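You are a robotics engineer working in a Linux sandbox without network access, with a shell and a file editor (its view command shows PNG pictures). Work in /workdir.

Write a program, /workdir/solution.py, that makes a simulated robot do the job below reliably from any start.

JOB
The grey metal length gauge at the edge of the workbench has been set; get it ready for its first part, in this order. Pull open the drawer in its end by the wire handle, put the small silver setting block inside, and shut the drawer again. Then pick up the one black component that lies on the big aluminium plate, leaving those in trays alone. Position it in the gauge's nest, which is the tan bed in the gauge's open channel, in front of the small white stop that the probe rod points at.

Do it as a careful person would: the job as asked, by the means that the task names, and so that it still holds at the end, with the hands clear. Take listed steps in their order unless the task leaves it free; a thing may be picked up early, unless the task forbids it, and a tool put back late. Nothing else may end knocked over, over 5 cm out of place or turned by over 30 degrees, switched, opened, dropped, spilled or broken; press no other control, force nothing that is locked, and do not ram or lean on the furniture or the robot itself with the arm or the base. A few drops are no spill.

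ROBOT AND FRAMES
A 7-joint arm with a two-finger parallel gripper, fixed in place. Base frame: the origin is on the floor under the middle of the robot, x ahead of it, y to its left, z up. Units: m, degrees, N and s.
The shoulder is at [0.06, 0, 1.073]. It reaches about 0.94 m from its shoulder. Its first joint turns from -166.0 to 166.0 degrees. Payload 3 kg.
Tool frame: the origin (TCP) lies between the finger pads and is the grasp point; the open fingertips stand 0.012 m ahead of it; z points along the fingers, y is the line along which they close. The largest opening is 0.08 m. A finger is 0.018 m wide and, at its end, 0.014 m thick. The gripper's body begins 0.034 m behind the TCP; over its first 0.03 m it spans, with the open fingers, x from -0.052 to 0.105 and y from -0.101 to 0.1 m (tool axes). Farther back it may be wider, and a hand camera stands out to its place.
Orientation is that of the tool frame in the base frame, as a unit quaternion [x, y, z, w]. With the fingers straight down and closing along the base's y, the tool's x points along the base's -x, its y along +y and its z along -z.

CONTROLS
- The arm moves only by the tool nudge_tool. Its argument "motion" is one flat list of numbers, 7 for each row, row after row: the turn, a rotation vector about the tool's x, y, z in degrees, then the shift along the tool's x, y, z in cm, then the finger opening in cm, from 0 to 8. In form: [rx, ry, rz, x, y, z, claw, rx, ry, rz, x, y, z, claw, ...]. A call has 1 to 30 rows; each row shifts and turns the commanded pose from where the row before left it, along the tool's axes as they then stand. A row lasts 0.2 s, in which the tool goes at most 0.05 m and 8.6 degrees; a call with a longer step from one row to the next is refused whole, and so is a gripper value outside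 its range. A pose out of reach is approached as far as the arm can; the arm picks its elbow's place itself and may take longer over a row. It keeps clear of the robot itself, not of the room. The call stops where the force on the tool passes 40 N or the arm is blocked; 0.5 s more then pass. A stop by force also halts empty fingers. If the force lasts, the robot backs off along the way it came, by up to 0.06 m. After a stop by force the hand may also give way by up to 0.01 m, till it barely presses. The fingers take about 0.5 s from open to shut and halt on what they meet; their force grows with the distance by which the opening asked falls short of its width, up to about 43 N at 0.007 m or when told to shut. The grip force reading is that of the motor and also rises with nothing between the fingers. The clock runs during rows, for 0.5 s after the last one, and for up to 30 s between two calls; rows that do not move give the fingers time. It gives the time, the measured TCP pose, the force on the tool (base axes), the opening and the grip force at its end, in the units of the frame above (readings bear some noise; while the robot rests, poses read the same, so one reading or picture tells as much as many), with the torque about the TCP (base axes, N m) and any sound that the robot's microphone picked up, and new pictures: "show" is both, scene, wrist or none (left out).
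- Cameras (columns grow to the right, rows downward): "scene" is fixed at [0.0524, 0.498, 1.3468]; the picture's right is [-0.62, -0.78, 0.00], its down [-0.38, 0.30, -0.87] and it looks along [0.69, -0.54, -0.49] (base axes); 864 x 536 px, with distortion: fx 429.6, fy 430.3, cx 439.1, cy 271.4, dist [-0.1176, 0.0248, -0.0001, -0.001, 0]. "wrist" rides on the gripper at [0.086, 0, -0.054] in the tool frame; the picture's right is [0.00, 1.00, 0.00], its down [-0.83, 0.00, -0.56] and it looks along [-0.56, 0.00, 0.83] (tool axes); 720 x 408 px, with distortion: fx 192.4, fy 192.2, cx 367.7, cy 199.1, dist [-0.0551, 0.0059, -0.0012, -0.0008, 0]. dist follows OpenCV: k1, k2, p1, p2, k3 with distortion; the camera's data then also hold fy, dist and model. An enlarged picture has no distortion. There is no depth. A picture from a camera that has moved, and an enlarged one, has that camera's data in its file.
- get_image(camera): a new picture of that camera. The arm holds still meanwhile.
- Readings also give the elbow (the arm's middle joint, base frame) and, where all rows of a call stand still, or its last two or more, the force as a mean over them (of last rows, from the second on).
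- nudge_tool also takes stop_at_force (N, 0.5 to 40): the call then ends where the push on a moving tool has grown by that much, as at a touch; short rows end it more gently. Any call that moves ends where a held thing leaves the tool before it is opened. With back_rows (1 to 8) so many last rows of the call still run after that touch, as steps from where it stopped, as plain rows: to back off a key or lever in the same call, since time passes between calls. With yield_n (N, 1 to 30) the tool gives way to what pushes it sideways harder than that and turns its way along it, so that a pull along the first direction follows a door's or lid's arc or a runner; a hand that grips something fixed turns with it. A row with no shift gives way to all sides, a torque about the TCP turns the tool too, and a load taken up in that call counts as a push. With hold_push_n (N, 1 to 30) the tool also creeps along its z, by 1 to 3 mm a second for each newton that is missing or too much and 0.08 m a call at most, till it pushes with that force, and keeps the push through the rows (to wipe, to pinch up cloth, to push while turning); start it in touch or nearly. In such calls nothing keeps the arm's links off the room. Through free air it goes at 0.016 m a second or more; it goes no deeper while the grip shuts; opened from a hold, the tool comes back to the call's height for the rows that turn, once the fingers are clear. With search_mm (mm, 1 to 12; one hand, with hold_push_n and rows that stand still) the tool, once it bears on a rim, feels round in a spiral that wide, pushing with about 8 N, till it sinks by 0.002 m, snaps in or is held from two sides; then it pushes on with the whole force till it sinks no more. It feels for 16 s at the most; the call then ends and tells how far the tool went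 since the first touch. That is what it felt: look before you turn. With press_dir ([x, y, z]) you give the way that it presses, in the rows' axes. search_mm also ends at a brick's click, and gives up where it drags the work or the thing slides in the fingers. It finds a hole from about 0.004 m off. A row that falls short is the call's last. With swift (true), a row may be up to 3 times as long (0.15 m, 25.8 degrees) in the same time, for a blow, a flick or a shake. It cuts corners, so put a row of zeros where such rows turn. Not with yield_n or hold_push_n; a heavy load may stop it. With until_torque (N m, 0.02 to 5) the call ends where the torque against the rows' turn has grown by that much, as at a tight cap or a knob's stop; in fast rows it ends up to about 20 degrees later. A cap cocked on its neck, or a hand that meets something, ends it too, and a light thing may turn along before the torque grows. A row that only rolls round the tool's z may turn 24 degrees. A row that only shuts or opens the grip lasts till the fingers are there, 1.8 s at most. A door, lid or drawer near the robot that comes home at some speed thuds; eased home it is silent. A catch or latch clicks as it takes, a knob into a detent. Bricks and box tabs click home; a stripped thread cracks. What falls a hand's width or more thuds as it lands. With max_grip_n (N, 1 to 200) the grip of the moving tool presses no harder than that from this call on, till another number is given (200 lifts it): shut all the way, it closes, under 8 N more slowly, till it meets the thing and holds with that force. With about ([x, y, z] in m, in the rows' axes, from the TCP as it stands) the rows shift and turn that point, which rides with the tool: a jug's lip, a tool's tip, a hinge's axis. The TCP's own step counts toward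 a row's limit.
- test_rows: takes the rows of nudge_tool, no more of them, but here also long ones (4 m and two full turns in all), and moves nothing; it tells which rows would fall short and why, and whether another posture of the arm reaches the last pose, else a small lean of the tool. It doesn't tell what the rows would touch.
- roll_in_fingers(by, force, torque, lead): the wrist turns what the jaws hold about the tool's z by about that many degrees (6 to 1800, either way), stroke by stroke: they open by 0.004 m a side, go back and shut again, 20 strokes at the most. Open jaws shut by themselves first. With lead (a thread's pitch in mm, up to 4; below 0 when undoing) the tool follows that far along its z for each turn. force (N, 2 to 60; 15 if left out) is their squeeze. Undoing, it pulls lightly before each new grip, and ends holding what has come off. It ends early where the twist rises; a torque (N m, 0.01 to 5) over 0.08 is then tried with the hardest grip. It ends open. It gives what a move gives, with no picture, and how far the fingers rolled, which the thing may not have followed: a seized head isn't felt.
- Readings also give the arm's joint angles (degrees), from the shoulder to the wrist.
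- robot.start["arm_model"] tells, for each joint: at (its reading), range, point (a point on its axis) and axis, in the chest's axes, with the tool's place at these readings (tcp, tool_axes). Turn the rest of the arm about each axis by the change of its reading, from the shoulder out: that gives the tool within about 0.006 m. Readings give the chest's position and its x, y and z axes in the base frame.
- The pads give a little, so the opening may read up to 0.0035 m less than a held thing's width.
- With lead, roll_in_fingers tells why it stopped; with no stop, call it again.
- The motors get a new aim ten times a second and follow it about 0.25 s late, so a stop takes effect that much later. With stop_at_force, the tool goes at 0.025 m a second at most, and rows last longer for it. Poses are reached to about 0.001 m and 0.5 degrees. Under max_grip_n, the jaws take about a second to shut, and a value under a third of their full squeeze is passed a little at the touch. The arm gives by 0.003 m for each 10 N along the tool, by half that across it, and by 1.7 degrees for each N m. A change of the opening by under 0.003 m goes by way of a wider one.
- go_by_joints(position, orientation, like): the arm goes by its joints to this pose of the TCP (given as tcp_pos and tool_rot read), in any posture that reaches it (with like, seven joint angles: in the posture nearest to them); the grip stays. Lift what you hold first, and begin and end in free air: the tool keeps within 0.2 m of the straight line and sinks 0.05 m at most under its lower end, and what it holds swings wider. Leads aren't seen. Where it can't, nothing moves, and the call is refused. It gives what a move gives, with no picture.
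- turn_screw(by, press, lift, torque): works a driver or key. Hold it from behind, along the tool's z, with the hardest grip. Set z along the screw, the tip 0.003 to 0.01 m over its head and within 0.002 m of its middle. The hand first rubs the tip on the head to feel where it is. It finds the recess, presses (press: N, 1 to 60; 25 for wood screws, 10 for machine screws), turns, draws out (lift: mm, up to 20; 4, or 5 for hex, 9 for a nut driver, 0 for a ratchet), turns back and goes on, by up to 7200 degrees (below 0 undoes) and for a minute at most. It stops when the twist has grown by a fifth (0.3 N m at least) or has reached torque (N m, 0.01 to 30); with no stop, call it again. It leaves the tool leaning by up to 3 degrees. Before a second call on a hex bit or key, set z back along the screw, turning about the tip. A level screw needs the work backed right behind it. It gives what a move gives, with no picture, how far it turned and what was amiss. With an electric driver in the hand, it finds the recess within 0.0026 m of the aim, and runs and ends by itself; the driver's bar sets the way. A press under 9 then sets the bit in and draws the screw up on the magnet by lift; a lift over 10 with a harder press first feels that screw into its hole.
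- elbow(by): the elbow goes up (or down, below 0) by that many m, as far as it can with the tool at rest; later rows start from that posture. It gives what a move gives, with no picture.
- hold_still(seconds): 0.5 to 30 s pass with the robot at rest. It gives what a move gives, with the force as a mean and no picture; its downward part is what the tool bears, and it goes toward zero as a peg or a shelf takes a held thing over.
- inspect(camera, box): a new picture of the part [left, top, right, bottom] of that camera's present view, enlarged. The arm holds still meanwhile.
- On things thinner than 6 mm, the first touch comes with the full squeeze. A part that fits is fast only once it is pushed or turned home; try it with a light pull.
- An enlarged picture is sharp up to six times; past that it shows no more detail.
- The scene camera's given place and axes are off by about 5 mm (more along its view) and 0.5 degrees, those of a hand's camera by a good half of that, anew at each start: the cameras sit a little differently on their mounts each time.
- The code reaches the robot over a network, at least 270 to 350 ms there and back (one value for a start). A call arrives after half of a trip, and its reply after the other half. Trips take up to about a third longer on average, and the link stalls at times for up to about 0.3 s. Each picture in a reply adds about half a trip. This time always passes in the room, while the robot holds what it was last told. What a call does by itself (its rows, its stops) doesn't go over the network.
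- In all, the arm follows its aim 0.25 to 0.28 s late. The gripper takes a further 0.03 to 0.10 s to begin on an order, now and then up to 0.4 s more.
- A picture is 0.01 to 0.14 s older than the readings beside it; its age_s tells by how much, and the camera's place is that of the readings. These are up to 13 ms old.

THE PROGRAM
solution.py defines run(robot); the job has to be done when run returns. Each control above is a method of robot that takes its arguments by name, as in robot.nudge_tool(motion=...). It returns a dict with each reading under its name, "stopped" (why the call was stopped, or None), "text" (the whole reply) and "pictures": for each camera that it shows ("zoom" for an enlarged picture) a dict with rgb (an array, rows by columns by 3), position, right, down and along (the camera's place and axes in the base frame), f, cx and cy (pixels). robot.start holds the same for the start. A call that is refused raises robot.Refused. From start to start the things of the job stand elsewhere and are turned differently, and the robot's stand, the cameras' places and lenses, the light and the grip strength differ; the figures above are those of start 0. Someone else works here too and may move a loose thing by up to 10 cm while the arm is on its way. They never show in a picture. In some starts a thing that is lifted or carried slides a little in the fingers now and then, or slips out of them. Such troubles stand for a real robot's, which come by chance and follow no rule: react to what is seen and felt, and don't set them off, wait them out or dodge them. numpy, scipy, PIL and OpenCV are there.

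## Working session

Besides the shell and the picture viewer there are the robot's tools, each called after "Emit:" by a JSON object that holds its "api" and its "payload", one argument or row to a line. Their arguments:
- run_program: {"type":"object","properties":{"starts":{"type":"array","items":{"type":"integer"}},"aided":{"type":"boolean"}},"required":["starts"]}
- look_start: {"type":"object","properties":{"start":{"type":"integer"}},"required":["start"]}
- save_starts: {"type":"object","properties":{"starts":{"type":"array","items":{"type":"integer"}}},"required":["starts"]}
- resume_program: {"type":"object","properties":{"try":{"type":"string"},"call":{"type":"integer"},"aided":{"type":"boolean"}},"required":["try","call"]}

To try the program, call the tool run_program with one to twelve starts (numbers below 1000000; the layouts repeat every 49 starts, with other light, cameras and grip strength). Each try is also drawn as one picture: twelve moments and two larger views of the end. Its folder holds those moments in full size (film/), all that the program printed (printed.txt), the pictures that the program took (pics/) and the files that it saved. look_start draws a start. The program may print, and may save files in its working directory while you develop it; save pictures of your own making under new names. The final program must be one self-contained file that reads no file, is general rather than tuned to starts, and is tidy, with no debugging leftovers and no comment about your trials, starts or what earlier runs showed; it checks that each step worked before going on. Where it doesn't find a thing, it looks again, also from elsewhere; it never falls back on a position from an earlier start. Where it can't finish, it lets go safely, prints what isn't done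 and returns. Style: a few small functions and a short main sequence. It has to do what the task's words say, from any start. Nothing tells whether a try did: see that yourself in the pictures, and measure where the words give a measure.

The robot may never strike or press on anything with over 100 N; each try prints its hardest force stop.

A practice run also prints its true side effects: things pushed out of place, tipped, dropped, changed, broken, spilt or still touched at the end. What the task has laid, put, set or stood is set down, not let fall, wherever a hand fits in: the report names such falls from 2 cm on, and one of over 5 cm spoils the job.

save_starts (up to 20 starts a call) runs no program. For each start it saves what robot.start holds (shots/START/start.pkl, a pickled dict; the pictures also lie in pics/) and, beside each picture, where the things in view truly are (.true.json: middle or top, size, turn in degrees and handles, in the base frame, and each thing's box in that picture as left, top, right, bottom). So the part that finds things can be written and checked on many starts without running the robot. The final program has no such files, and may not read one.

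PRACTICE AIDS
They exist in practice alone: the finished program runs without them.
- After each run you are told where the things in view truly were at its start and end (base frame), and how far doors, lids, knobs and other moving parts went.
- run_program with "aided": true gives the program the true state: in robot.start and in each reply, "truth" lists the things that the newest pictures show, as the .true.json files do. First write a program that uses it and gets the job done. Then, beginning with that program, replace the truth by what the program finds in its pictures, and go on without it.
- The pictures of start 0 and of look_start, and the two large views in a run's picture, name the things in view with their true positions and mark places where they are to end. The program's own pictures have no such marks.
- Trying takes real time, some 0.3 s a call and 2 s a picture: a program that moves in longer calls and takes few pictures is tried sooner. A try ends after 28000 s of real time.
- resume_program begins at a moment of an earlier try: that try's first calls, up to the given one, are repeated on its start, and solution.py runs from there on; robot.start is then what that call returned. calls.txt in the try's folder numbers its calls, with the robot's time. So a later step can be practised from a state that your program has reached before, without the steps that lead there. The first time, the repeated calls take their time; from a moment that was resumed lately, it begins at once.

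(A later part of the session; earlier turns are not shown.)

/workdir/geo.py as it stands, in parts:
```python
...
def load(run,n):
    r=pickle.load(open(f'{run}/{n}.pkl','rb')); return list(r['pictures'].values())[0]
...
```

Emit:
{"api": "run_program", "payload": {
  "starts": [6055],
  "aided": true
}}

```text
start 6055: the program ran to its end; ended at 5 s after 3 calls; force stops 0; side effects: none; picture: runs/047_start6055/film.png
truly, at the start (base frame, m): gauge drawer middle [0.131, 0.504, 0.79], slid to 0.0 (shut 0.0, open 0.15); setting block middle [0.164, 0.494, 0.837], turned 61.0 degrees; finished component middle [0.355, 0.785, 0.868], turned -148.0 degrees; gauge nest top [0.155, 0.7, 0.832], turned 90.0 degrees
truly, at the end (base frame, m): gauge drawer middle [0.131, 0.504, 0.79], slid to 0.0 (shut 0.0, open 0.15); setting block middle [0.164, 0.494, 0.837], turned 61.0 degrees; finished component middle [0.355, 0.785, 0.868], turned -148.0 degrees; gauge nest top [0.155, 0.7, 0.832], turned 90.0 degrees; steel rod middle [0.135, 0.621, 0.836], turned 90.0 degrees; thin air tube middle [0.046, 0.702, 0.821]; finished component middle [0.246, 0.535, 0.824], turned 90.0 degrees; finished component middle [0.246, 0.535, 0.807], turned 90.0 degrees; finished component middle [0.246, 0.568, 0.807], turned 91.0 degrees; finished component middle [0.288, 0.502, 0.824], turned 89.0 degrees
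truly, parts that move: gauge drawer slides from 0 (shut) to 150 (open) mm: 0 at the start, 0 to 0 on the way, 0 at the end
elbow [-330.  333.  240.  -90.   -0.    0.] [ 58. -37.  58. 136.  33.  69.  96.] [-0.0822, -0.0958, 1.3519] ['out of reach, approached as far as the arm can: row 1']
False
go [-279.  230.  236.  -75.   -0.   -0.] [ 12. -86.  63. 131.  68. 107.  41.] [-0.2609, 0.0094, 1.1327] ["out of reach, approached as far as the arm can: row 4 (row 4: the arm would meet the robot's body; short by 0.024 m and 3.0 degrees)"]
refused it found no way there; nothing moved
```

```bash
cd /workdir && cp final_c.py solution.py
```

```text
(no output)
```

```bash
cd /workdir && ls && cat mk.sh && md5sum solution.py final_c.py && wc -l src/*.py && cat src/a_head.py src/c_arm.py
```

```text
ba.py
ba2.py
ba3.py
base.py
dev.py
ex1.py
ex2.py
ex3.py
ex4.py
ex5.py
ex6.py
final_a.py
final_b.py
final_c.py
fine.pkl
geo.py
kin.py
lg.py
mc3.npy
mc4.txt
mk.sh
mont.py
pics
reach.py
reach2.py
reach3.py
runs
shots
show.py
sm.py
solution.py
src
src_v1
src_v2
src_v3
src_v4
start0
stat1.py
t_6055.py
t_all.py
t_ba.py
t_bed.py
t_cal.py
t_ch.py
t_coarse.py
t_drag.py
t_drag2.py
t_far.py
t_far2.py
t_far3.py
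t_fine.py
t_fine2.py
t_h2.py
t_h3.py
t_hard.py
t_hose.py
t_loc.py
t_mc.py
t_mc2.py
t_mc3.py
t_mc4.py
t_nip.py
t_place.py
t_plan.py
t_plan2.py
t_rect.py
t_tab.py
t_tray.py
t_tri.py
t_x.py
t_yaw.py
tab.py
truth.py
v
v_ch.py
v_drop.py
v_nip.py
v_pr.py
#!/bin/bash
cd /workdir; cat src/a_head.py src/b_find.py src/c_arm.py src/d_see.py src/e_plan.py src/f_steps.py $@ > solution.py; python3 -c "import solution"
0e1cb86b15c3a2672cd63b97634d4c57  solution.py
0e1cb86b15c3a2672cd63b97634d4c57  final_c.py
  100 src/a_head.py
   44 src/b_find.py
   99 src/c_arm.py
  115 src/d_see.py
   74 src/dbg.py
  155 src/e_plan.py
  194 src/f_steps.py
   17 src/x_collect.py
   23 src/x_drop.py
   20 src/x_dropb.py
   27 src/x_edge.py
   18 src/x_far.py
    9 src/x_nip.py
   20 src/x_out.py
   13 src/x_post.py
   15 src/x_re.py
   13 src/x_test.py
  956 total
"""Get the length gauge ready: setting block into its drawer, black component into its nest.

Lengths are in mm.  Once the gauge is found, everything is in its frame: the origin is the middle of
the nest's bed, x runs from the drawer toward the probe, y away from the bench, z up.
"""
from collections import namedtuple
from itertools import chain, product

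import cv2
import numpy as np
from scipy.ndimage import map_coordinates
from scipy.optimize import least_squares
from scipy.spatial.transform import Rotation as Rot

NEST_HEIGHT = 832.0
CLEAR = 165.0  # from this height up the hand is clear of everything on the bench
UP = np.array([0.0, 0.0, 1.0])


class NotDone(Exception):
    """A step could not be completed."""


# ---- Poses, frames and cameras ----

def turn(axis, degrees):
    return Rot.from_euler(axis, degrees, degrees=True)


def tool(pose):
    """Orientation of a pose [x, y, z, heading, pitch, roll].  The fingers point down with the camera
    behind them; pitch leans them toward the heading, roll to the left of it."""
    return turn('ZYX', pose[3:] * [1, -1, 1]) * turn('y', 180)


def moved(pose, shift):
    return pose + np.r_[shift, 0, 0, 0]


def backed(pose, distance):
    """The pose drawn back along the fingers."""
    return moved(pose, tool(pose).apply([0, 0, -distance]))


def raised(pose, z):
    return moved(pose, (z - pose[2]) * UP)


class Frame:
    """A level frame at the height of the nest."""

    def __init__(self, x=0.0, y=0.0, yaw=0.0):
        self.origin, self.yaw, self.R = np.array([x, y, NEST_HEIGHT]), yaw, turn('z', yaw)

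    def to_base(self, p):
        return self.R.apply(p) + self.origin

    def from_base(self, p):
        return self.R.inv().apply(p - self.origin)


class View:
    """A picture and its camera in a frame; `mount` is the camera's shift and turn on its holder."""

    def __init__(self, pic, frame, mount=np.zeros(6)):
        axes = np.c_[pic['right'], pic['down'], pic['along']]
        self.pic, self.rgb = pic, pic['rgb']
        self.eye = frame.from_base(1000 * np.array(pic['position']) + axes @ mount[:3])
        self.axes = frame.R.as_matrix().T @ axes @ Rot.from_rotvec(mount[3:], degrees=True).as_matrix()
        self.f, self.c = np.array([pic['f'], pic.get('fy', pic['f'])]), np.array([pic['cx'], pic['cy']])
        self.dist = np.array(pic.get('dist', np.zeros(5)), float)

    def project(self, p):
        q = (np.asarray(p, float) - self.eye) @ self.axes
        x, y = np.moveaxis(q[..., :2] / np.maximum(q[..., 2:], 1.0), -1, 0)
        k1, k2, p1, p2, _ = self.dist
        r2 = np.minimum(x * x + y * y, 6.0)
        s = 1 + k1 * r2 + k2 * r2 * r2 + 2 * (p1 * y + p2 * x)
        return np.stack([x * s + p2 * r2, y * s + p1 * r2], -1) * self.f + self.c

    def hit(self, uv, z):
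        """Where the ray through a pixel meets the level z."""
        xy = cv2.undistortPoints(((np.array(uv) - self.c) / self.f).reshape(1, 1, 2), np.eye(3), self.dist)
        ray = self.axes @ np.r_[xy.ravel(), 1]
        return self.eye + ray * (z - self.eye[2]) / min(ray[2], -1e-3)

    def sample(self, image, p):
        """Values of a one-channel image at points of the scene; nan outside the picture."""
        return map_coordinates(image, np.moveaxis(self.project(p), -1, 0)[::-1], order=1, cval=np.nan)

    def tones(self, blur=0.7):
        """Log brightness and log red-to-blue ratio."""
        rgb = cv2.GaussianBlur(self.rgb.astype(np.float32), (0, 0), blur) + 8
        return np.log(rgb.mean(2)), np.log(rgb[..., 0] / rgb[..., 2])


def grid(x0, x1, y0, y1, z, step):
    """Points over a level area."""
    x, y = np.meshgrid(np.arange(x0, x1 + 1e-6, step), np.arange(y0, y1 + 1e-6, step))
    return np.stack([x, y, np.full(x.shape, float(z))], -1)


# ---- Moving the arm ----

class Arm:
    """The robot, moved and read in the present frame."""

    def __init__(self, robot):
        self.robot, self.reply = robot, robot.start
        self.frame, self.mount, self.claw = Frame(), np.zeros(6), 80.0
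        self.slack = np.zeros(3)  # how far the commanded place lies from the measured one

    def shoulder(self):
        start = self.robot.start
        return self.frame.from_base(1000 * np.add(start['chest position'], start['arm_model']['point'][1]))

    def bearing(self, p):
        """The heading from the shoulder to a place."""
        x, y, _ = p[:3] - self.shoulder()
        return np.degrees(np.arctan2(y, x))

    def unwound(self, pose):
        """The pose with its heading counted within the range of the last joint."""
        low = self.bearing(pose) - 135
        return np.r_[pose[:3], low + (pose[3] - low) % 360, pose[4:]]

    def drawn_in(self, pose, radius=680):
        """The pose brought toward the shoulder, to where the hand can take any lean."""
        outward = (pose[:3] - self.shoulder()) * [1, 1, 0]
        return moved(pose, outward * min(radius / np.linalg.norm(outward) - 1, 0))

    def pose(self):
        R = self.frame.R.inv() * Rot.from_quat(self.reply['tool_rot']) * turn('y', 180)
        p = self.frame.from_base(1000 * np.array(self.reply['tcp_pos']))
        return self.unwound(np.r_[p, R.as_euler('ZYX', degrees=True) * [1, -1, 1]])

    def width(self):
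        return 1000 * self.reply['gripper_width']

    def go(self, *poses, claw=None, step=35.0, **options):
        """Move along straight lines from pose to pose; tells whether the move ran to its end.
        A pose given twice is paused at, so that its corner is not cut."""
        self.claw = self.claw if claw is None else claw
        path = [moved(self.pose(), self.slack)]
        for pose in map(self.unwound, poses):
            change = pose - path[-1]
            count = 1 + int(max(np.linalg.norm(change[:3]) / step, np.abs(change[3:]).sum() / 8))
            path += list(np.linspace(path[-1], pose, count + 1)[1:])
        rows = [np.r_[(tool(a).inv() * tool(b)).as_rotvec(degrees=True), tool(a).inv().apply((b - a)[:3]) / 10,
                      self.claw / 10] for a, b in zip(path, path[1:])]
        for i in range(0, len(rows), 30):
            self.reply = self.robot.nudge_tool(motion=np.concatenate(rows[i:i + 30]).tolist(), **options)
            if self.reply['stopped']:
                break
        miss = (path[-1] - self.pose())[:3]
        arrived = not self.reply['stopped'] and np.linalg.norm(miss) < 8
        self.slack = .7 * np.clip(miss, -2, 2) * arrived
        return arrived

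    def travel(self, *poses, **options):
        """Go to one pose after another, each of which has to be reached."""
        for pose in poses:
            if not self.go(pose, **options):
                raise NotDone(f'the arm did not get through ({self.reply["stopped"] or "out of reach"})')

    def touch(self, pose, force=3):
        """Creep toward a pose; tells whether something was met on the way."""
        self.go(pose, step=1, stop_at_force=force)
        return bool(self.reply['stopped'])

    def fingers(self, claw, force=200):
        self.claw = claw
        self.reply = self.robot.nudge_tool(motion=[0, 0, 0, 0, 0, 0, claw / 10] * 3, max_grip_n=force)

    def rise(self):
        if self.pose()[2] < CLEAR - 10:
            self.go(raised(self.pose(), CLEAR))

    def camera(self):
        """The wrist camera where it is now, without a new picture."""
        start = self.robot.start
        pic = dict(start['pictures']['wrist'])
        since = Rot.from_quat(self.reply['tool_rot']) * Rot.from_quat(start['tool_rot']).inv()
        pic['position'] = self.reply['tcp_pos'] + since.apply(np.subtract(pic['position'], start['tcp_pos']))
        pic.update({axis: since.apply(np.array(pic[axis])) for axis in ('right', 'down', 'along')})
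        return View(pic, self.frame, self.mount)

    def look(self, area=None, rim=22):
        """A wrist picture; with an area (x0, x1, y0, y1, level), enlarged round it."""
        if area is None:
            return View(self.robot.get_image(camera='wrist')['pictures']['wrist'], self.frame, self.mount)
        camera, (x0, x1, y0, y1, level) = self.camera(), area
        size = np.array(camera.rgb.shape[1::-1])
        corners = list(product((x0 - rim, x1 + rim), (y0 - rim, y1 + rim), (level, level + 9)))
        uv = np.clip(camera.project(corners), 0, size)
        half = size * np.clip((np.ptp(uv, axis=0) / size).max(), 1 / 6, 1) / 2
        centre = np.clip((uv.min(0) + uv.max(0)) / 2, half, size - half)
        box = np.r_[centre - half, centre + half].round().astype(int).tolist()
        return View(self.robot.inspect(camera='wrist', box=box)['pictures']['zoom'], self.frame, self.mount)
```

```bash
cd /workdir && cat src/f_steps.py && cat src/x_post.py && cat src/dbg.py
```

```text
# ---- The steps ----

HANDLE = np.array([-303.7, 25, -12, -65, -26.8, 46])  # gripped from aslant, so that a finger fits behind the wire
PUSH = moved(HANDLE, [25.7, 0, 18.7])  # the wide-open hand's lower finger lies against the wire
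PULL = 130  # how far the drawer is opened


def over_cover(heading):
    return np.array([-180, 25, CLEAR, heading, 0, 0])


def find_gauge(arm):
    """Spot the gauge, confirm it from above, then survey it and the camera's mount from three sides."""
    score, frame = max((spot_gauge(pic) for pic in arm.robot.start['pictures'].values()), key=lambda s: s[0])
    for bearing in (0, 0, -45, 45, 90, -90):
        if score > .5:
            arm.frame = frame
            arm.go(raised(over_cover(-45), 230))
        else:
            arm.frame = Frame(yaw=bearing)
            arm.go([450, 0, 350, 0, 0, 0])
        above = score > .5
        score, frame = spot_gauge(arm.look().pic)
        if above and score > .68:
            arm.frame, pics = frame, []
            arm.reply = arm.robot.elbow(by=.2)
            for heading in (90, 0, -90):
                arm.travel(over_cover(heading))
                pics.append(arm.look(COVER).pic)
            arm.frame, arm.mount, agreeing = survey(pics, frame)
            if agreeing >= 10:
                return
    raise NotDone('the gauge was not found')


def hop(arm, pose, claw):
    """Go to a pose by way of the clear height, turning nearer in if the straight way is out of reach."""
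    arm.rise()
    here, there = arm.pose(), raised(pose, CLEAR)
    if not way_fits(arm, [here, there], claw, 0):
        arm.travel(arm.drawn_in(here), arm.drawn_in(there))
    arm.travel(*([there, pose] if pose[2] < CLEAR else [pose]), claw=claw)


def open_drawer(arm):
    """Grip the wire handle and pull; returns how far the drawer came out."""
    off, aside, out = np.array([-10.3, 0, 12.3]), np.array([35, 0, 35]), 0
    hop(arm, moved(HANDLE, off + aside), claw=13)
    for miss in (0, 0, 1.5, -1.5, 3, -3):
        grip = moved(HANDLE, [miss - out, 0, 0])
        arm.travel(moved(grip, off))
        arm.touch(grip, 6)
        if arm.pose()[2] - grip[2] < 4:
            arm.fingers(0, force=18)
            if arm.width() > 4:
                held = arm.pose()
                arm.go(moved(held, [out - PULL, 0, 0]), step=12, yield_n=4)
                out += held[0] - arm.pose()[0]
            arm.fingers(13)
        arm.go(moved(arm.pose(), off))
        if out > PULL - 20:
            break
    arm.travel(moved(arm.pose(), aside), raised(HANDLE, CLEAR))
    if out <= PULL - 20:
        raise NotDone(f'the drawer came out by {out:.0f} mm only')
    return out


def shut_drawer(arm, out):
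    """Ease the drawer home with one finger on its handle, till a firmer push takes it no farther."""
    hop(arm, moved(PUSH, [0, 0, 45]), claw=70)
    arm.travel(*(moved(PUSH, [x - out, 0, z]) for x, z in ((10, 42), (-15, 16), (-15, 0))))
    arm.go(moved(PUSH, [-20, 0, 0]), step=10, stop_at_force=15)
    for force in (6, 10, 12, 12):
        before = arm.pose()[0]
        home = arm.touch(moved(PUSH, [12, 0, 0]), force) and PUSH[0] - 4 < arm.pose()[0] < before + 1.5
        if home:
            break
    arm.go(moved(arm.pose(), [-15, 0, 0]))
    if not home:
        raise NotDone('the drawer did not go home')


def search(arm, thing, lookouts):
    """Look over one area after another till the thing is seen."""
    for area, pose in lookouts:
        hop(arm, np.array(pose, float), claw=80)
        spot = locate(arm.look(area), thing, area)
        if spot:
            return spot
    raise NotDone(f'the {thing.name} was not found')


def come_down(arm, move):
    """Lower the fingertips till they touch; tells whether that was at the height planned."""
    _, near, above, pose = way_in(move.pose)
    if np.abs(arm.unwound(near) - arm.pose()).max() > 12:
        hop(arm, near, move.claw)
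    arm.travel(above, claw=move.claw)
    arm.touch(moved(pose, -5 * UP))
    return arm.pose()[2] - pose[2] < (4.5 if move.claw else 8)


def carry(arm, thing, move):
    """Grip the thing and take it along the way while it stays in the fingers; tells whether it was gripped."""
    arm.go(moved(arm.pose(), thing.gap * UP))
    arm.fingers(0, force=25)
    gripped = arm.width() > 14
    if gripped:
        arm.go(*move.way)
    return gripped


def slide(arm, move):
    """Press lightly on the thing under the fingertips and draw it along."""
    down = tool(move.pose).inv().apply(-UP).tolist()
    return arm.go(raised(move.way[0], arm.pose()[2]), step=3, hold_push_n=5, press_dir=down)


def let_go(arm):
    """Lower whatever is held till it stands, release it, and withdraw."""
    if arm.claw == 0 and arm.width() > 2:
        arm.touch(moved(arm.pose(), -90 * UP))
        arm.fingers(max(arm.width(), 24) + 6)
    if arm.pose()[2] < 80:
        for pose in way_in(arm.pose())[2:0:-1]:
            arm.go(pose)
    arm.rise()


def relocate(arm, thing, spot, plan):
    """Look closely at the thing, plan anew by that look, and move it; tells whether the hand got hold."""
    move = plan(spot)
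    hop(arm, way_in(move.pose)[1], move.claw)
    area = around(spot.foot, 12)
    spot = locate(arm.look(area), thing, area)
    move = spot and plan(spot)
    held = move and come_down(arm, move) and (carry(arm, thing, move) if move.claw else slide(arm, move))
    let_go(arm)
    return held


def tray_filled(arm, tray):
    """Whether something lies on the tray's plain floor, any way up."""
    floor = (tray[0] - 42, COVER[0] + 10, tray[1] - 53, tray[1] + 53, tray[2])
    hop(arm, np.array([tray[0] + 40, tray[1], 100, 0, 0, 0]), claw=80)
    view = arm.look(floor)
    flat = flatten(view, view.tones(2.5)[0], grid(*floor, 1))
    return cv2.morphologyEx(flat, cv2.MORPH_BLACKHAT, np.ones((15, 15))).max() > .2


def stow_block(arm, out):
    """Put the block into the open drawer, and see that it is there."""
    tray = TRAY - [out, 0, 0]
    for _ in range(6):
        spot = search(arm, BLOCK, [(COVER, over_cover(heading)) for heading in (0, 60, -60)])
        if relocate(arm, BLOCK, spot, lambda spot: plan_block(arm, spot, tray)) and tray_filled(arm, tray):
            return
    raise NotDone('the setting block did not get into the drawer')


def nest_component(arm):
    """Move the component, looking after each move, till it is seen to lie in the nest."""
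    over_nest = np.array([-20, 0, 90, 0, 15, 0])
    hop(arm, over_nest, claw=80)
    arm.frame = Frame(*arm.frame.to_base([0, bed_middle(arm.look(CHANNEL)), 0])[:2], arm.frame.yaw)
    nest = [(CHANNEL, over_nest)]
    plate = [(PLATE, [-20, -110, CLEAR, -50, 20, 0]), (PLATE, [10, -210, CLEAR, -30, 25, 0])]
    spot = search(arm, COMPONENT, plate * 2)
    for _ in range(12):
        relocate(arm, COMPONENT, spot, lambda spot: plan_component(arm, spot))
        spot = search(arm, COMPONENT, (nest + plate if arm.pose()[1] > -55 else plate + nest) * 2)
        if abs(spot.foot[0]) < 6 and abs(spot.foot[1]) + .22 * abs(askew(spot)) < 1.9:  # flat between the rails
            return
    raise NotDone('the component did not come to lie in the nest')


def run(robot):
    arm = Arm(robot)
    left = ['open the drawer', 'put the block in', 'shut the drawer', 'put the component in the nest']
    try:
        find_gauge(arm)
        out = open_drawer(arm)
        left.pop(0)
        stow_block(arm, out)
        left.pop(0)
        shut_drawer(arm, out)
        left.pop(0)
        nest_component(arm)
    except (NotDone, robot.Refused) as trouble:
        print(f'Not done: {"; ".join(left)}. Reason: {trouble}.')
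    let_go(arm)

def _run(robot):
    arm = Arm(robot); arm.frame = Frame(155, 700, 90)
    show = lambda tag: print(tag, arm.pose().round(), np.round(arm.reply['joint angles']), arm.reply['elbow'], [l for l in arm.reply['text'].splitlines() if 'reach' in l or 'elbow w' in l])
    goal = raised(over_cover(-45), 230)
    arm.reply = robot.elbow(by=.2); show('elbow')
    print(arm.go(goal)); show('go')
    q = (arm.frame.R * tool(goal)).as_quat().tolist(); p = (arm.frame.to_base(goal[:3]) / 1000).tolist()
    b = arm.bearing(goal) + arm.frame.yaw
    try:
        arm.reply = robot.go_by_joints(position=p, orientation=q, like=[b, 0, 0, 120, 0, 60, 0]); show('joints')
    except robot.Refused as e:
        print('refused', e)

import pickle, traceback
_run = run
class Spy:
    def __init__(s, robot):
        s._r = robot; s.start = robot.start; s.Refused = robot.Refused; s.n = 0; s.k = 0; s.arm = None; s.T = {}; s.comps = []
        s.note(robot.start)
    def note(s, r):
        t = r.get('truth')
        if t:
            for x in (t if isinstance(t, list) else t['things']):
                if x['name'] not in ('finished component', 'setting block', 'gauge nest', 'gauge drawer'): continue
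                if x['name'] == 'finished component':
                    s.comps.append(x); continue
                s.T[x['name']] = x
            if 'gauge nest' in s.T and 'gauge drawer' in s.T:
                ax = s.T['gauge drawer']['axis']; F = Frame(*np.array(s.T['gauge nest']['top'][:2]) * 1000, np.degrees(np.arctan2(-ax[1], -ax[0])))
                for x in s.comps:
                    c = F.from_base(1000 * np.array(x['centre']))
                    if c[2] > 25 or (c[1] > -60 and c[0] > -290) or (c[2] > 10 and c[0] > -45): s.T[x['name']] = x
                s.comps = []
    def __getattr__(s, name):
        f = getattr(s._r, name)
        def call(**kw):
            r = f(**kw); s.n += 1; s.note(r); a = s.arm
            if r.get('pictures'):
                s.k += 1
                pic = list(r['pictures'].values())[0]
                d = dict(pic={k: v for k, v in pic.items() if k != 'rgb'}, png=cv2.imencode('.png', pic['rgb'])[1], truth=dict(s.T), frame=(*a.frame.origin[:2], a.frame.yaw), mount=a.mount, reply={k: v for k, v in a.reply.items() if k not in ('pictures', 'truth')}, stack=[x.name for x in traceback.extract_stack()[-5:-1]])
                pickle.dump(d, open(f'p{s.k:02d}.pkl', 'wb'))
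                log(f'  [{s.n}] pic {s.k}', d['stack'][-2])
            elif 'tcp_pos' in r and VERBOSE:
                p = a.frame.from_base(1000 * np.array(r['tcp_pos'])); e = (a.frame.R.inv() * Rot.from_quat(r['tool_rot']) * turn('y', 180)).as_euler('ZYX', degrees=True) * [1, -1, 1]
                log(f'  [{s.n}] {name[:5]} t{r["t"]:.0f}', p.round(1), e.round(1), 'F', np.round(r['contact_force'], 1), f'w{r["gripper_width"]*1000:.1f}/{r["finger_force"]:.0f}', np.round(r['joint angles']).astype(int), r['stopped'] or '', r.get('sound', ''))
            return r
        return call
VERBOSE = True
def log(*a):
    with open('log.txt', 'a') as f: print(*a, file=f)
_init = Arm.__init__
def _init2(self, robot):
    _init(self, robot); robot.arm = self
Arm.__init__ = _init2
def run(robot):
    np.set_printoptions(suppress=True, linewidth=200)
    globals()["_run"](Spy(robot))
_locate = locate
def locate(view, thing, area):
    s = _locate(view, thing, area)
    log('  locate', thing.name, np.round(area), s and (s.foot.round(1), int(s.yaw), round(float(s.score), 2)))
    return s
_pc = plan_component
def plan_component(arm, spot):
    r = _pc(arm, spot); log('  plan', arm.unwound(r.pose)[3:].round(), round(r.claw), '->', np.round(r.way[-1]), 'z', round(r.way[0][2])); return r
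_bo = best_outline
def best_outline(view, light, thing, area, step, yaws):
    s = _bo(view, light, thing, area, step, yaws)
    if step == 1: log(f'  coarse {s.score:.2f}', s.foot)
    return s
_go = Arm.go
def _go2(self, *a, **k):
    r = _go(self, *a, **k); pose = a[-1]
    if r: log('     miss', (self.pose() - self.unwound(np.array(pose, float)))[:3].round(1))
    return r
Arm.go = _go2
_me = cv2.morphologyEx
def _me2(a, op, k):
    r = _me(a, op, k)
    if op == cv2.MORPH_BLACKHAT and k.shape == (15, 15): log(f'  TRAY {r.max():.2f}')
    return r
cv2.morphologyEx = _me2
_bm = bed_middle
def bed_middle(view):
    r = _bm(view); log(f'  BED {r:.2f}'); return r
```

```bash
cd /workdir && cat src/e_plan.py src/b_find.py && cat kin.py && cat t_6055.py && ls runs | tail -8 && ls shots | tr '\n' ' '
```

```text
# ---- Planning grasps ----

# Level areas x0, x1, y0, y1, z.
COVER, PLATE, CHANNEL = (-272, -88, -52, 102, 1), (-35, 145, -298, -72, 33), (-50, 45, -36, 36, 0)
TRAY = np.array([-210.0, 25.0, -54.0])  # the middle of the shut drawer's floor
RAILS = np.array([0.0, 0.0, 3.0])  # the nest, at the height of the side rails on which the fingertips land
CORNER = np.array([-12.0, -100.0, 33.0])  # the part of the plate that is easiest to reach
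# What stands round the work, as boxes x0, x1, y0, y1, top.
OBSTACLES = np.array([
    (-278, -75, -55, 104, 1), (-82, -76, -52, 92, 7),                   # cover and its rod
    (-39, -24, -20, 20, 8), (29, 111, -12, 12, 7), (-67, 55, 45, 68, 21),  # stop, probe, bar in the channel
    (-29, 66, 70, 77, 48), (-34, 61, -56, -43, 34),                     # black walls
    (59, 113, -56, -50, 66), (59, 113, 83, 90, 66), (111, 200, -56, 90, 71),  # grey walls and tower
    (-40, 147, -365, -67, 33), (58, 66, -77, -69, 38),                  # plate and its screw
    (-28, 70, -345, -305, 48), (-130, -27, -420, -305, 135), (-30, -8, -350, -324, 80),  # nipper, bracket, fitting
    (-10, 45, -380, -324, 68), (45, 85, -380, -333, 69), (85, 200, -420, -342, 69),  # hose
    (-180, -95, -400, -280, 108), (-225, -45, -300, -57, 15)])          # bristles, trays
# Points on the hand's body, wrist and camera, in the tool's frame.
BODY = np.array([(s * x, y, z) for y in np.linspace(-101, 101, 35) for s in (1, -1)
                 for x, z in ((5, -34), (16, -34), (23, -55), (31, -100))]
                + [(55 * np.cos(a), 55 * np.sin(a), -125) for a in np.arange(16) * np.pi / 8]
                + [(x, y, z) for y in (-16, -8, 0, 8, 16)
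                   for x, z in ((-52, -41), (-52, -64), (73, -65), (85, -56), (97, -48), (106, -61))])
UPPER_ARM, FOREARM, WRIST_BACK, WRIST_ASIDE = 326.6, 392.8, 207.0, 88.0
# Which side of a thing the hand faces, its turn against that side, its lean, how far it stays short of the
# thing's middle, and how much wider than the thing it opens.
Grasp = namedtuple('Grasp', 'quarter twist pitch roll shift spare')
# Where the fingertips come down, their opening, and the poses that follow.
Move = namedtuple('Move', 'pose claw way')


def clearance(points, boxes):
    """How far the nearest of the points keeps from the boxes."""
    p = points[:, None]
    return np.max([boxes[:, 0] - p[..., 0], p[..., 0] - boxes[:, 1], boxes[:, 2] - p[..., 1],
                   p[..., 1] - boxes[:, 3], p[..., 2] - boxes[:, 4]], 0).min()


def fits(arm, pose, claw, level):
    """Whether the arm reaches a pose at ease, and the hand over that level touches nothing else."""
    R, shoulder = tool(pose), arm.shoulder()
    last_joint = np.radians(np.arange(-200, 111, 5))
    wrists = pose[:3] - R.apply(np.c_[-WRIST_ASIDE * np.cos(last_joint), WRIST_ASIDE * np.sin(last_joint),
                                      np.full(len(last_joint), WRIST_BACK)])
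    spans = np.linalg.norm(wrists - shoulder, axis=1)
    nearest, span = spans.argmin(), spans.min()
    if span > UPPER_ARM + FOREARM - 3 or nearest in (0, len(spans) - 1):
        return False
    line = (wrists[nearest] - shoulder) / span
    sag = np.arccos((span ** 2 + FOREARM ** 2 - UPPER_ARM ** 2) / (2 * span * FOREARM))
    above = UP - line * line[2]
    forearm = np.cos(sag) * line - np.sin(sag) * above / np.linalg.norm(above)
    if forearm @ R.apply(UP) > np.cos(np.radians(15)):
        return False
    fingers = [(x, s * (claw / 2 + y), z) for s in (1, -1) for x in (-9, 0, 9)
               for y, z in ((0, 12), (7, 12), (14, 12), (15, -6), (21, -15), (26, -24))]
    body = np.r_[pose[:3] + R.apply(BODY), wrists[nearest] + grid(-30, 30, -30, 30, -55, 30).reshape(-1, 3)]
    return min(clearance(body, OBSTACLES),
               clearance(pose[:3] + R.apply(fingers), OBSTACLES[OBSTACLES[:, 4] > level + 1])) > 2.5


def way_fits(arm, poses, claw, level):
    poses = [arm.unwound(pose) for pose in poses]
    between = (pose for a, b in zip(poses, poses[1:]) for pose in np.linspace(a, b, 9)[1:-1])
    return all(fits(arm, pose, claw, level) for pose in chain(poses, between))


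def hold_pose(spot, grasp):
    """The pose in which the fingertips stand on the ground on both sides of a thing."""
    heading = spot.yaw + 90 * grasp.quarter + grasp.twist
    lean, roll = np.radians([grasp.pitch, grasp.roll])
    ahead = 9 * np.clip(grasp.pitch / 35, -1, 1) * np.cos(lean) - 12 * np.sin(lean) - grasp.shift * np.sign(lean)
    height = 12 * np.cos(lean) + 9 * abs(np.sin(lean)) + 25 * abs(np.sin(roll))
    place = spot.foot + turn('z', heading).apply([ahead, -11 * np.sin(roll), height])
    return np.r_[place, heading, grasp.pitch, grasp.roll]


def opening(thing, grasp):
    return (thing.length if grasp.quarter % 2 else thing.width) + grasp.spare + abs(grasp.twist) * .3


def way_in(pose):
    """From a clear height by way of the place for a close look down to a pose."""
    return [raised(backed(pose, 55), CLEAR), backed(pose, 55), moved(pose, 12 * UP), pose]


def grasps(arm, thing, spot, quarters=range(4), twists=(0,), lean=0):
    """The ways to grip a thing that fit, the plainest first."""
    def cost(grasp):
        swing = abs(arm.unwound(hold_pose(spot, grasp))[3] - arm.bearing(spot.foot))
        return np.abs(grasp[1:]) @ [4, 1, 4, 3, -8] + 6 * (grasp.quarter % 2) + swing / 20

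    ways = product(quarters, twists, range(-lean, lean + 1, 5), (0, -4, 4), (0, 6), (12, 7))
    for grasp in sorted((Grasp(*way) for way in ways), key=cost):
        if way_fits(arm, way_in(hold_pose(spot, grasp))[::-1], opening(thing, grasp), spot.foot[2]):
            yield grasp


def plan_block(arm, spot, tray):
    """Take the block, carry it low over the cover, and lower it into the tray as soon as it is past the edge."""
    for grasp in grasps(arm, BLOCK, spot):
        pose = hold_pose(spot, grasp)
        lifted = moved(pose, 12 * UP)
        before, past = (np.r_[x, tray[1], lifted[2], 0, 0, 0] for x in (COVER[0] + 22, COVER[0] - 30))
        return Move(pose, opening(BLOCK, grasp), [lifted, lifted, before, past, np.r_[tray + 42 * UP, 0, 0, 0]])
    raise NotDone('the hand cannot get at the setting block')


def carry_way(arm, pose, goal, level):
    """The lowest way that fits from a pose over the plate's corner and down to a goal on a level; or None."""
    if way_fits(arm, way_in(goal), 32, level):
        for z in max(pose[2], goal[2] - level + PLATE[4]) + np.array([10, 20, 40, 70]):
            way = [raised(pose, z), np.r_[CORNER[:2], z, goal[3], pose[4], 0], raised(goal, z)]
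            if way_fits(arm, way, 26, -np.inf):
                return [*np.repeat(way, 2, 0), moved(goal, 10 * UP)]


def plan_component(arm, spot):
    """Carry the component lengthwise into the nest if one grasp does for both places; else onto the plate's
    corner, turned so that the next grasp will.  Where there is no room to grip it, slide it."""
    if spot.foot[2] == CHANNEL[4]:
        return plan_slide(arm, spot, -spot.foot, -np.clip(askew(spot), -25, 25))
    direct = ((grasp, grasp._replace(pitch=grasp.pitch - ease, roll=roll), Spot(RAILS, yaw, 1))
              for grasp in grasps(arm, COMPONENT, spot, quarters=(0, 2), lean=25)
              for ease in (0, 5, -5, 10, -10) for roll in (0, 3, -3, 5, -5) for yaw in (0, 180))
    staged = ((grasp, grasp._replace(twist=0, roll=0), Spot(CORNER, yaw + flip, 1))
              for grasp in grasps(arm, COMPONENT, spot, twists=(0, -8, 8, -16, 16, -24, 24), lean=50)
              for yaw in (0, -20, 20, -40, 40, -60, 60, -80, 80) for flip in (0, 180))
    for grasp, release, goal in chain(direct, staged):
        pose = hold_pose(spot, grasp)
        way = carry_way(arm, pose, hold_pose(goal, release), goal.foot[2])
        if way:
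            return Move(pose, opening(COMPONENT, grasp), way)
    inward = np.array([10, -160, PLATE[4]]) - spot.foot
    return plan_slide(arm, spot, 45 * inward / np.linalg.norm(inward), 0)


def askew(spot):
    """By how much a thing's length is turned against the channel."""
    return (spot.yaw + 90) % 180 - 90


def plan_slide(arm, spot, shift, spin):
    """Set the shut fingertips on top of the component, and shift and spin it where it lies."""
    top = Spot(spot.foot + COMPONENT.height * UP, arm.bearing(spot.foot), 1)
    goal = Spot(top.foot + shift, top.yaw + spin, 1)
    rolls, twists = (0, 4, -4, 8, -8), sorted(range(-90, 91, 5), key=abs)
    landings = chain(product(rolls, (0, 6)), product(rolls, (9, 11)))  # its near edge is the last resort
    for (roll, short), lean, twist, side in product(landings, range(0, 54, 3), twists, (1, -1)):
        pose, end = (hold_pose(place, Grasp(1 - side, twist, side * lean, roll, short, 0)) for place in (top, goal))
        if way_fits(arm, way_in(pose)[::-1], 0, top.foot[2]) and way_fits(arm, [pose, end], 0, top.foot[2]):
            return Move(pose, 0, [end])
    raise NotDone('the hand cannot get at the component')


# ---- Spotting the gauge ----

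STICKER = np.array([-86.0, 25.6, 1.0])  # the yellow label on the gauge's cover
# Patches of the gauge: x0, x1, y0, y1, z, then brightness and warmth against those of its cover.
LOOKS = [(-265, -190, -45, 95, 1, 0, 0), (-180, -105, -45, 95, 1, 0, 0), (-100, -88, -45, 0, 1, 0, 0),
         (-100, -88, 50, 90, 1, 0, 0), (-18, 18, -14, 14, 0, -.05, .45), (-55, 45, 52, 62, 20, .2, .25),
         (-55, 45, 28, 36, -8, -.6, .1), (-68, -57, -35, 35, -8, -.6, .1), (-20, 55, 72, 75, 42, -1.3, .1),
         (-25, 50, -52, -47, 30, -1.3, .1), (-25, 130, -180, -85, 33, .1, 0), (-25, 130, -290, -190, 33, .1, 0),
         (120, 160, -45, 80, 70, -.5, .05), (-260, -90, 125, 145, 1, -.45, 0), (-335, -312, 0, 95, 1, -.45, .1)]


def correlation(values, model):
    """Row-wise correlation with the model, skipping what is unseen and scaled down for it."""
    seen = np.isfinite(values)
    n = np.maximum(seen.sum(-1, keepdims=True), 1)
    a, b = (np.where(seen, v - np.where(seen, v, 0).sum(-1, keepdims=True) / n, 0) for v in (values, model))
    return (a * b).sum(-1) / np.sqrt((a * a).sum(-1) * (b * b).sum(-1) + 1e-6) * np.sqrt(seen.mean(-1))


def spot_gauge(pic):
    """Score and rough frame of the gauge: each yellow spot is tried as its sticker, at every heading."""
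    view = View(pic, Frame())
    light, warm = view.tones()
    yellow = warm - cv2.medianBlur(np.clip(warm * 60 + 100, 0, 255).astype(np.uint8), 31) / 60 + 100 / 60
    rows, cols = np.nonzero((yellow == cv2.dilate(yellow, np.ones((9, 9)))) & (yellow > .2) & (light > 3.4))
    points = np.array([(x, y, z) for x0, x1, y0, y1, z, *_ in LOOKS
                       for x, y in product(np.linspace(x0, x1, 4), np.linspace(y0, y1, 4))]) - STICKER
    model = np.repeat(np.array(LOOKS)[:, 5:], 16, 0)
    yaws = np.arange(0, 360, 3.0)
    fans = np.einsum('aij,nj->ani', turn('z', yaws[:, None]).as_matrix(), points)
    best = 0.0, None
    for i in np.argsort(-yellow[rows, cols])[:150]:
        patch = yellow[max(rows[i] - 12, 0):rows[i] + 13, max(cols[i] - 12, 0):cols[i] + 13]
        v, u = np.nonzero(patch > .6 * yellow[rows[i], cols[i]])
        spot = view.hit((max(cols[i] - 12, 0) + u.mean(), max(rows[i] - 12, 0) + v.mean()), STICKER[2])
        if not 250 < np.hypot(*spot[:2]) < 1000:
            continue
        score = sum(correlation(view.sample(im, fans + spot), m) for im, m in zip((light, warm), model.T)) / 2
        k = np.argmax(score)
        if score[k] > best[0]:
            best = score[k], Frame(*(spot - turn('z', yaws[k]).apply(STICKER))[:2], yaws[k])
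    return best
import numpy as np, cv2
from scipy.spatial.transform import Rotation as Rot
class Kin:
    def __init__(s,start):
        m=start['arm_model']; c=np.array(start['chest position'])
        s.at=np.array(m['at']); s.range=np.array(m['range']); s.point=np.array(m['point'])+c
        s.axis=np.array(m['axis']); s.axis/=np.linalg.norm(s.axis,axis=1)[:,None]
        s.tcp=np.array(m['tcp'])+c; s.R=np.array(m['tool_axes']).T
    def fk(s,q):
        R=np.eye(3); t=np.zeros(3); P=[]; A=[]
        for a,p,d in zip(s.axis,s.point,np.radians(q-s.at)):
            P.append(R@p+t); A.append(R@a)
            r=cv2.Rodrigues(a*d)[0]; t=t+R@(p-r@p); R=R@r
        return R@s.tcp+t,R@s.R,np.array(P),np.array(A)
    def ik(s,p,R,q,it=150,margin=3):
        q=np.array(q,float); R=R.as_matrix(); lo=s.range[:,0]+margin; hi=s.range[:,1]-margin; lo[3]=28
        for i in range(it):
            x,M,P,A=s.fk(q); e=np.r_[p-x,.2*cv2.Rodrigues(R@M.T)[0].ravel()]
            if np.linalg.norm(e)<2e-4: break
            J=np.vstack([np.cross(A,x-P).T,.2*A.T])
            for k in range(3):
                dq=np.degrees(J.T@np.linalg.solve(J@J.T+(1e-5+e@e*.5)*np.eye(6),e))
                bad=((q<=lo)&(dq<0))|((q>=hi)&(dq>0))
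                if not bad.any(): break
                J[:,bad]=0
            q=np.clip(q+dq,lo,hi)
        return q,np.linalg.norm(e)
    def seed(s,p,R):
        az=np.degrees(np.arctan2(p[1],p[0]-.06)); x=-R.as_matrix()[:,0]; y=R.as_matrix()[:,1]; yaw=np.degrees(np.arctan2(y[1],y[0]))-90
        return np.array([az,20,0,110,0,60,(az-yaw+225)%360-225])
from t_plan import *
a,sp=setup(6055); st=a.robot.start
print(st['tcp_pos'],st['joint angles'],st['elbow'],{k:np.round(p['position'],3) for k,p in st['pictures'].items()})
for k,p in st['pictures'].items():
    s,f=spot_gauge(p); print(k,round(s,2),f and (f.origin.round(),f.yaw))
print('pose',a.pose(),'goal',a.unwound(np.array([-180,25,230,-45,0,0.])))
import json
for f in sorted(glob.glob('runs/044_start6055/pics/0*_wrist.json')): print(np.round(json.load(open(f))['position'],3),end=' ')
044_start6055
044_start6060
044_start6064
044_start6067
044_start6072
044_start6075
045_start6055
047_start6055
0 1 10 11 12 13 14 15 16 17 18 19 2 20 21 22 23 24 25 26 27 28 29 3 30 31 32 33 34 35 36 37 38 39 4 40 41 42 43 44 45 46 47 48 5 5036 6 6055 7 8 9 
```

View /workdir/shots/6055/pics/000_scene.png

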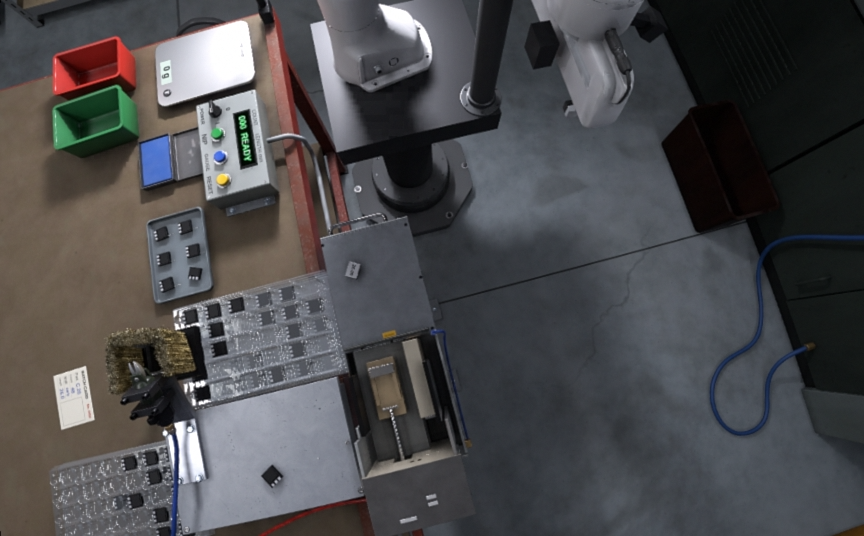

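```bash
cd /workdir && ls runs/044_start6055 runs/044_start6055/film runs/047_start6055 && cat runs/044_start6055/calls.txt | cut -c1-400 && cat runs/047_start6055/printed.txt | cut -c1-900; python3 - <<'E'
import pickle
st=pickle.load(open('shots/6055/start.pkl','rb'))
for k,v in st.items():
    if k!='pictures': print(k,':',v)
for k,p in st['pictures'].items(): print(k,{a:b for a,b in p.items() if a!='rgb'})
E
```

```text
runs/044_start6055:
calls.txt
film
film.png
pics
printed.txt
solution.py

runs/044_start6055/film:
00_0s.png
01_0s.png
02_6s.png
03_6s.png
04_6s.png
05_6s.png
06_13s.png
07_13s.png
08_13s.png
09_13s.png
10_16s.png
11_16s.png

runs/047_start6055:
calls.txt
film
film.png
log.txt
pics
printed.txt
solution.py
1 3.6 s nudge_tool
2 4.0 s get_image
3 6.2 s nudge_tool
4 6.5 s get_image
5 8.3 s nudge_tool
6 8.6 s get_image
7 10.3 s nudge_tool
8 10.8 s get_image
9 12.6 s nudge_tool
10 12.9 s get_image
11 14.6 s nudge_tool
12 15.7 s nudge_tool
13 16.1 s get_image
elbow [-330.  333.  240.  -90.   -0.    0.] [ 58. -37.  58. 136.  33.  69.  96.] [-0.0822, -0.0958, 1.3519] ['out of reach, approached as far as the arm can: row 1']
False
go [-279.  230.  236.  -75.   -0.   -0.] [ 12. -86.  63. 131.  68. 107.  41.] [-0.2609, 0.0094, 1.1327] ["out of reach, approached as far as the arm can: row 4 (row 4: the arm would meet the robot's body; short by 0.024 m and 3.0 degrees)"]
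refused it found no way there; nothing moved
stopped : None
text : t: 0.0
tcp_pos: [-0.178, 0.37, 1.0724]
tool_rot: [0.0, 1.0, 0.0, 0.0]
contact_force: [1.4, 0.2, 0.1]
torque: [0.0, 0.01, -0.04]
gripper_width: 0.0799
finger_force: 0.0
joint angles: [53.1, -41.7, 60.6, 135.9, 37.5, 72.0, 92.7]
elbow: [-0.1034, -0.0988, 1.3348]
chest position: [0.0, 0.0001, 1.0729]
chest axes: [[1.0, 0.0, 0.0], [0.0, 1.0, 0.0], [0.0, 0.0, 1.0]]
t : 0.0
tcp_pos : [-0.178, 0.37, 1.0724]
tool_rot : [0.0, 1.0, 0.0, 0.0]
contact_force : [1.4, 0.2, 0.1]
torque : [0.0, 0.01, -0.04]
gripper_width : 0.0799
finger_force : 0.0
joint angles : [53.1, -41.7, 60.6, 135.9, 37.5, 72.0, 92.7]
elbow : [-0.1034, -0.0988, 1.3348]
chest position : [0.0, 0.0001, 1.0729]
chest axes : [[1.0, 0.0, 0.0], [0.0, 1.0, 0.0], [0.0, 0.0, 1.0]]
arm_model : {'at': [53.06, -41.65, 60.61, 135.89, 37.53, 72.01, 92.69], 'range': [[-164.0, 164.0], [-99.0, 99.0], [-164.0, 164.0], [6.0, 174.0], [-164.0, 164.0], [-33.0, 179.0], [-209.0, 119.0]], 'point': [[0.06, 0.0, 0.0], [0.06, 0.0, 0.0], [-0.0662, -0.1679, 0.2361], [-0.1055, -0.1005, 0.263], [-0.1738, 0.2821, 0.2064], [-0.1738, 0.2821, 0.2064], [-0.1779, 0.37, 0.0994]], 'axis': [[0.0, 0.0, 1.0], [-0.7993, 0.6009, 0.0], [-0.3994, -0.5312, 0.7472], [-0.7834, -0.2255, -0.5791], [-0.0447, 0.9499, -0.3094], [-0.9989, -0.0469, 0.0001], [-0.0001, -0.0005, -1.0]], 'slides': [False, False, False, False, False, False, False], 'tcp': [-0.1779, 0.3699, -0.0006], 'tool_axes': [[-1.0, 0.0, 0.0001], [0.0, 1.0, -0.0005], [-0.0001, -0.0005, -1.0]]}
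scene {'position': array([0.0498, 0.6494, 1.505 ]), 'right': array([-0.9663,  0.2574,  0.    ]), 'down': array([ 0.2532,  0.9508, -0.1787]), 'along': array([-0.046 , -0.1727, -0.9839]), 'f': 398.7, 'cx': 439.1, 'cy': 271.4, 'fy': 399.3, 'dist': array([-1.176e-01,  2.480e-02, -1.000e-04, -1.000e-03,  0.000e+00]), 'model': 'radial', 'age_s': 0.033}
wrist {'position': array([-0.2646,  0.3695,  1.1271]), 'right': array([-0.0016,  1.    , -0.0011]), 'down': array([0.8271, 0.002 , 0.5621]), 'along': array([ 0.5621, -0.    , -0.8271]), 'f': 192.4, 'cx': 367.7, 'cy': 199.1, 'fy': 192.2, 'dist': array([-0.0551,  0.0059, -0.0012, -0.0008,  0.    ]), 'model': 'radial', 'age_s': 0.028}
```

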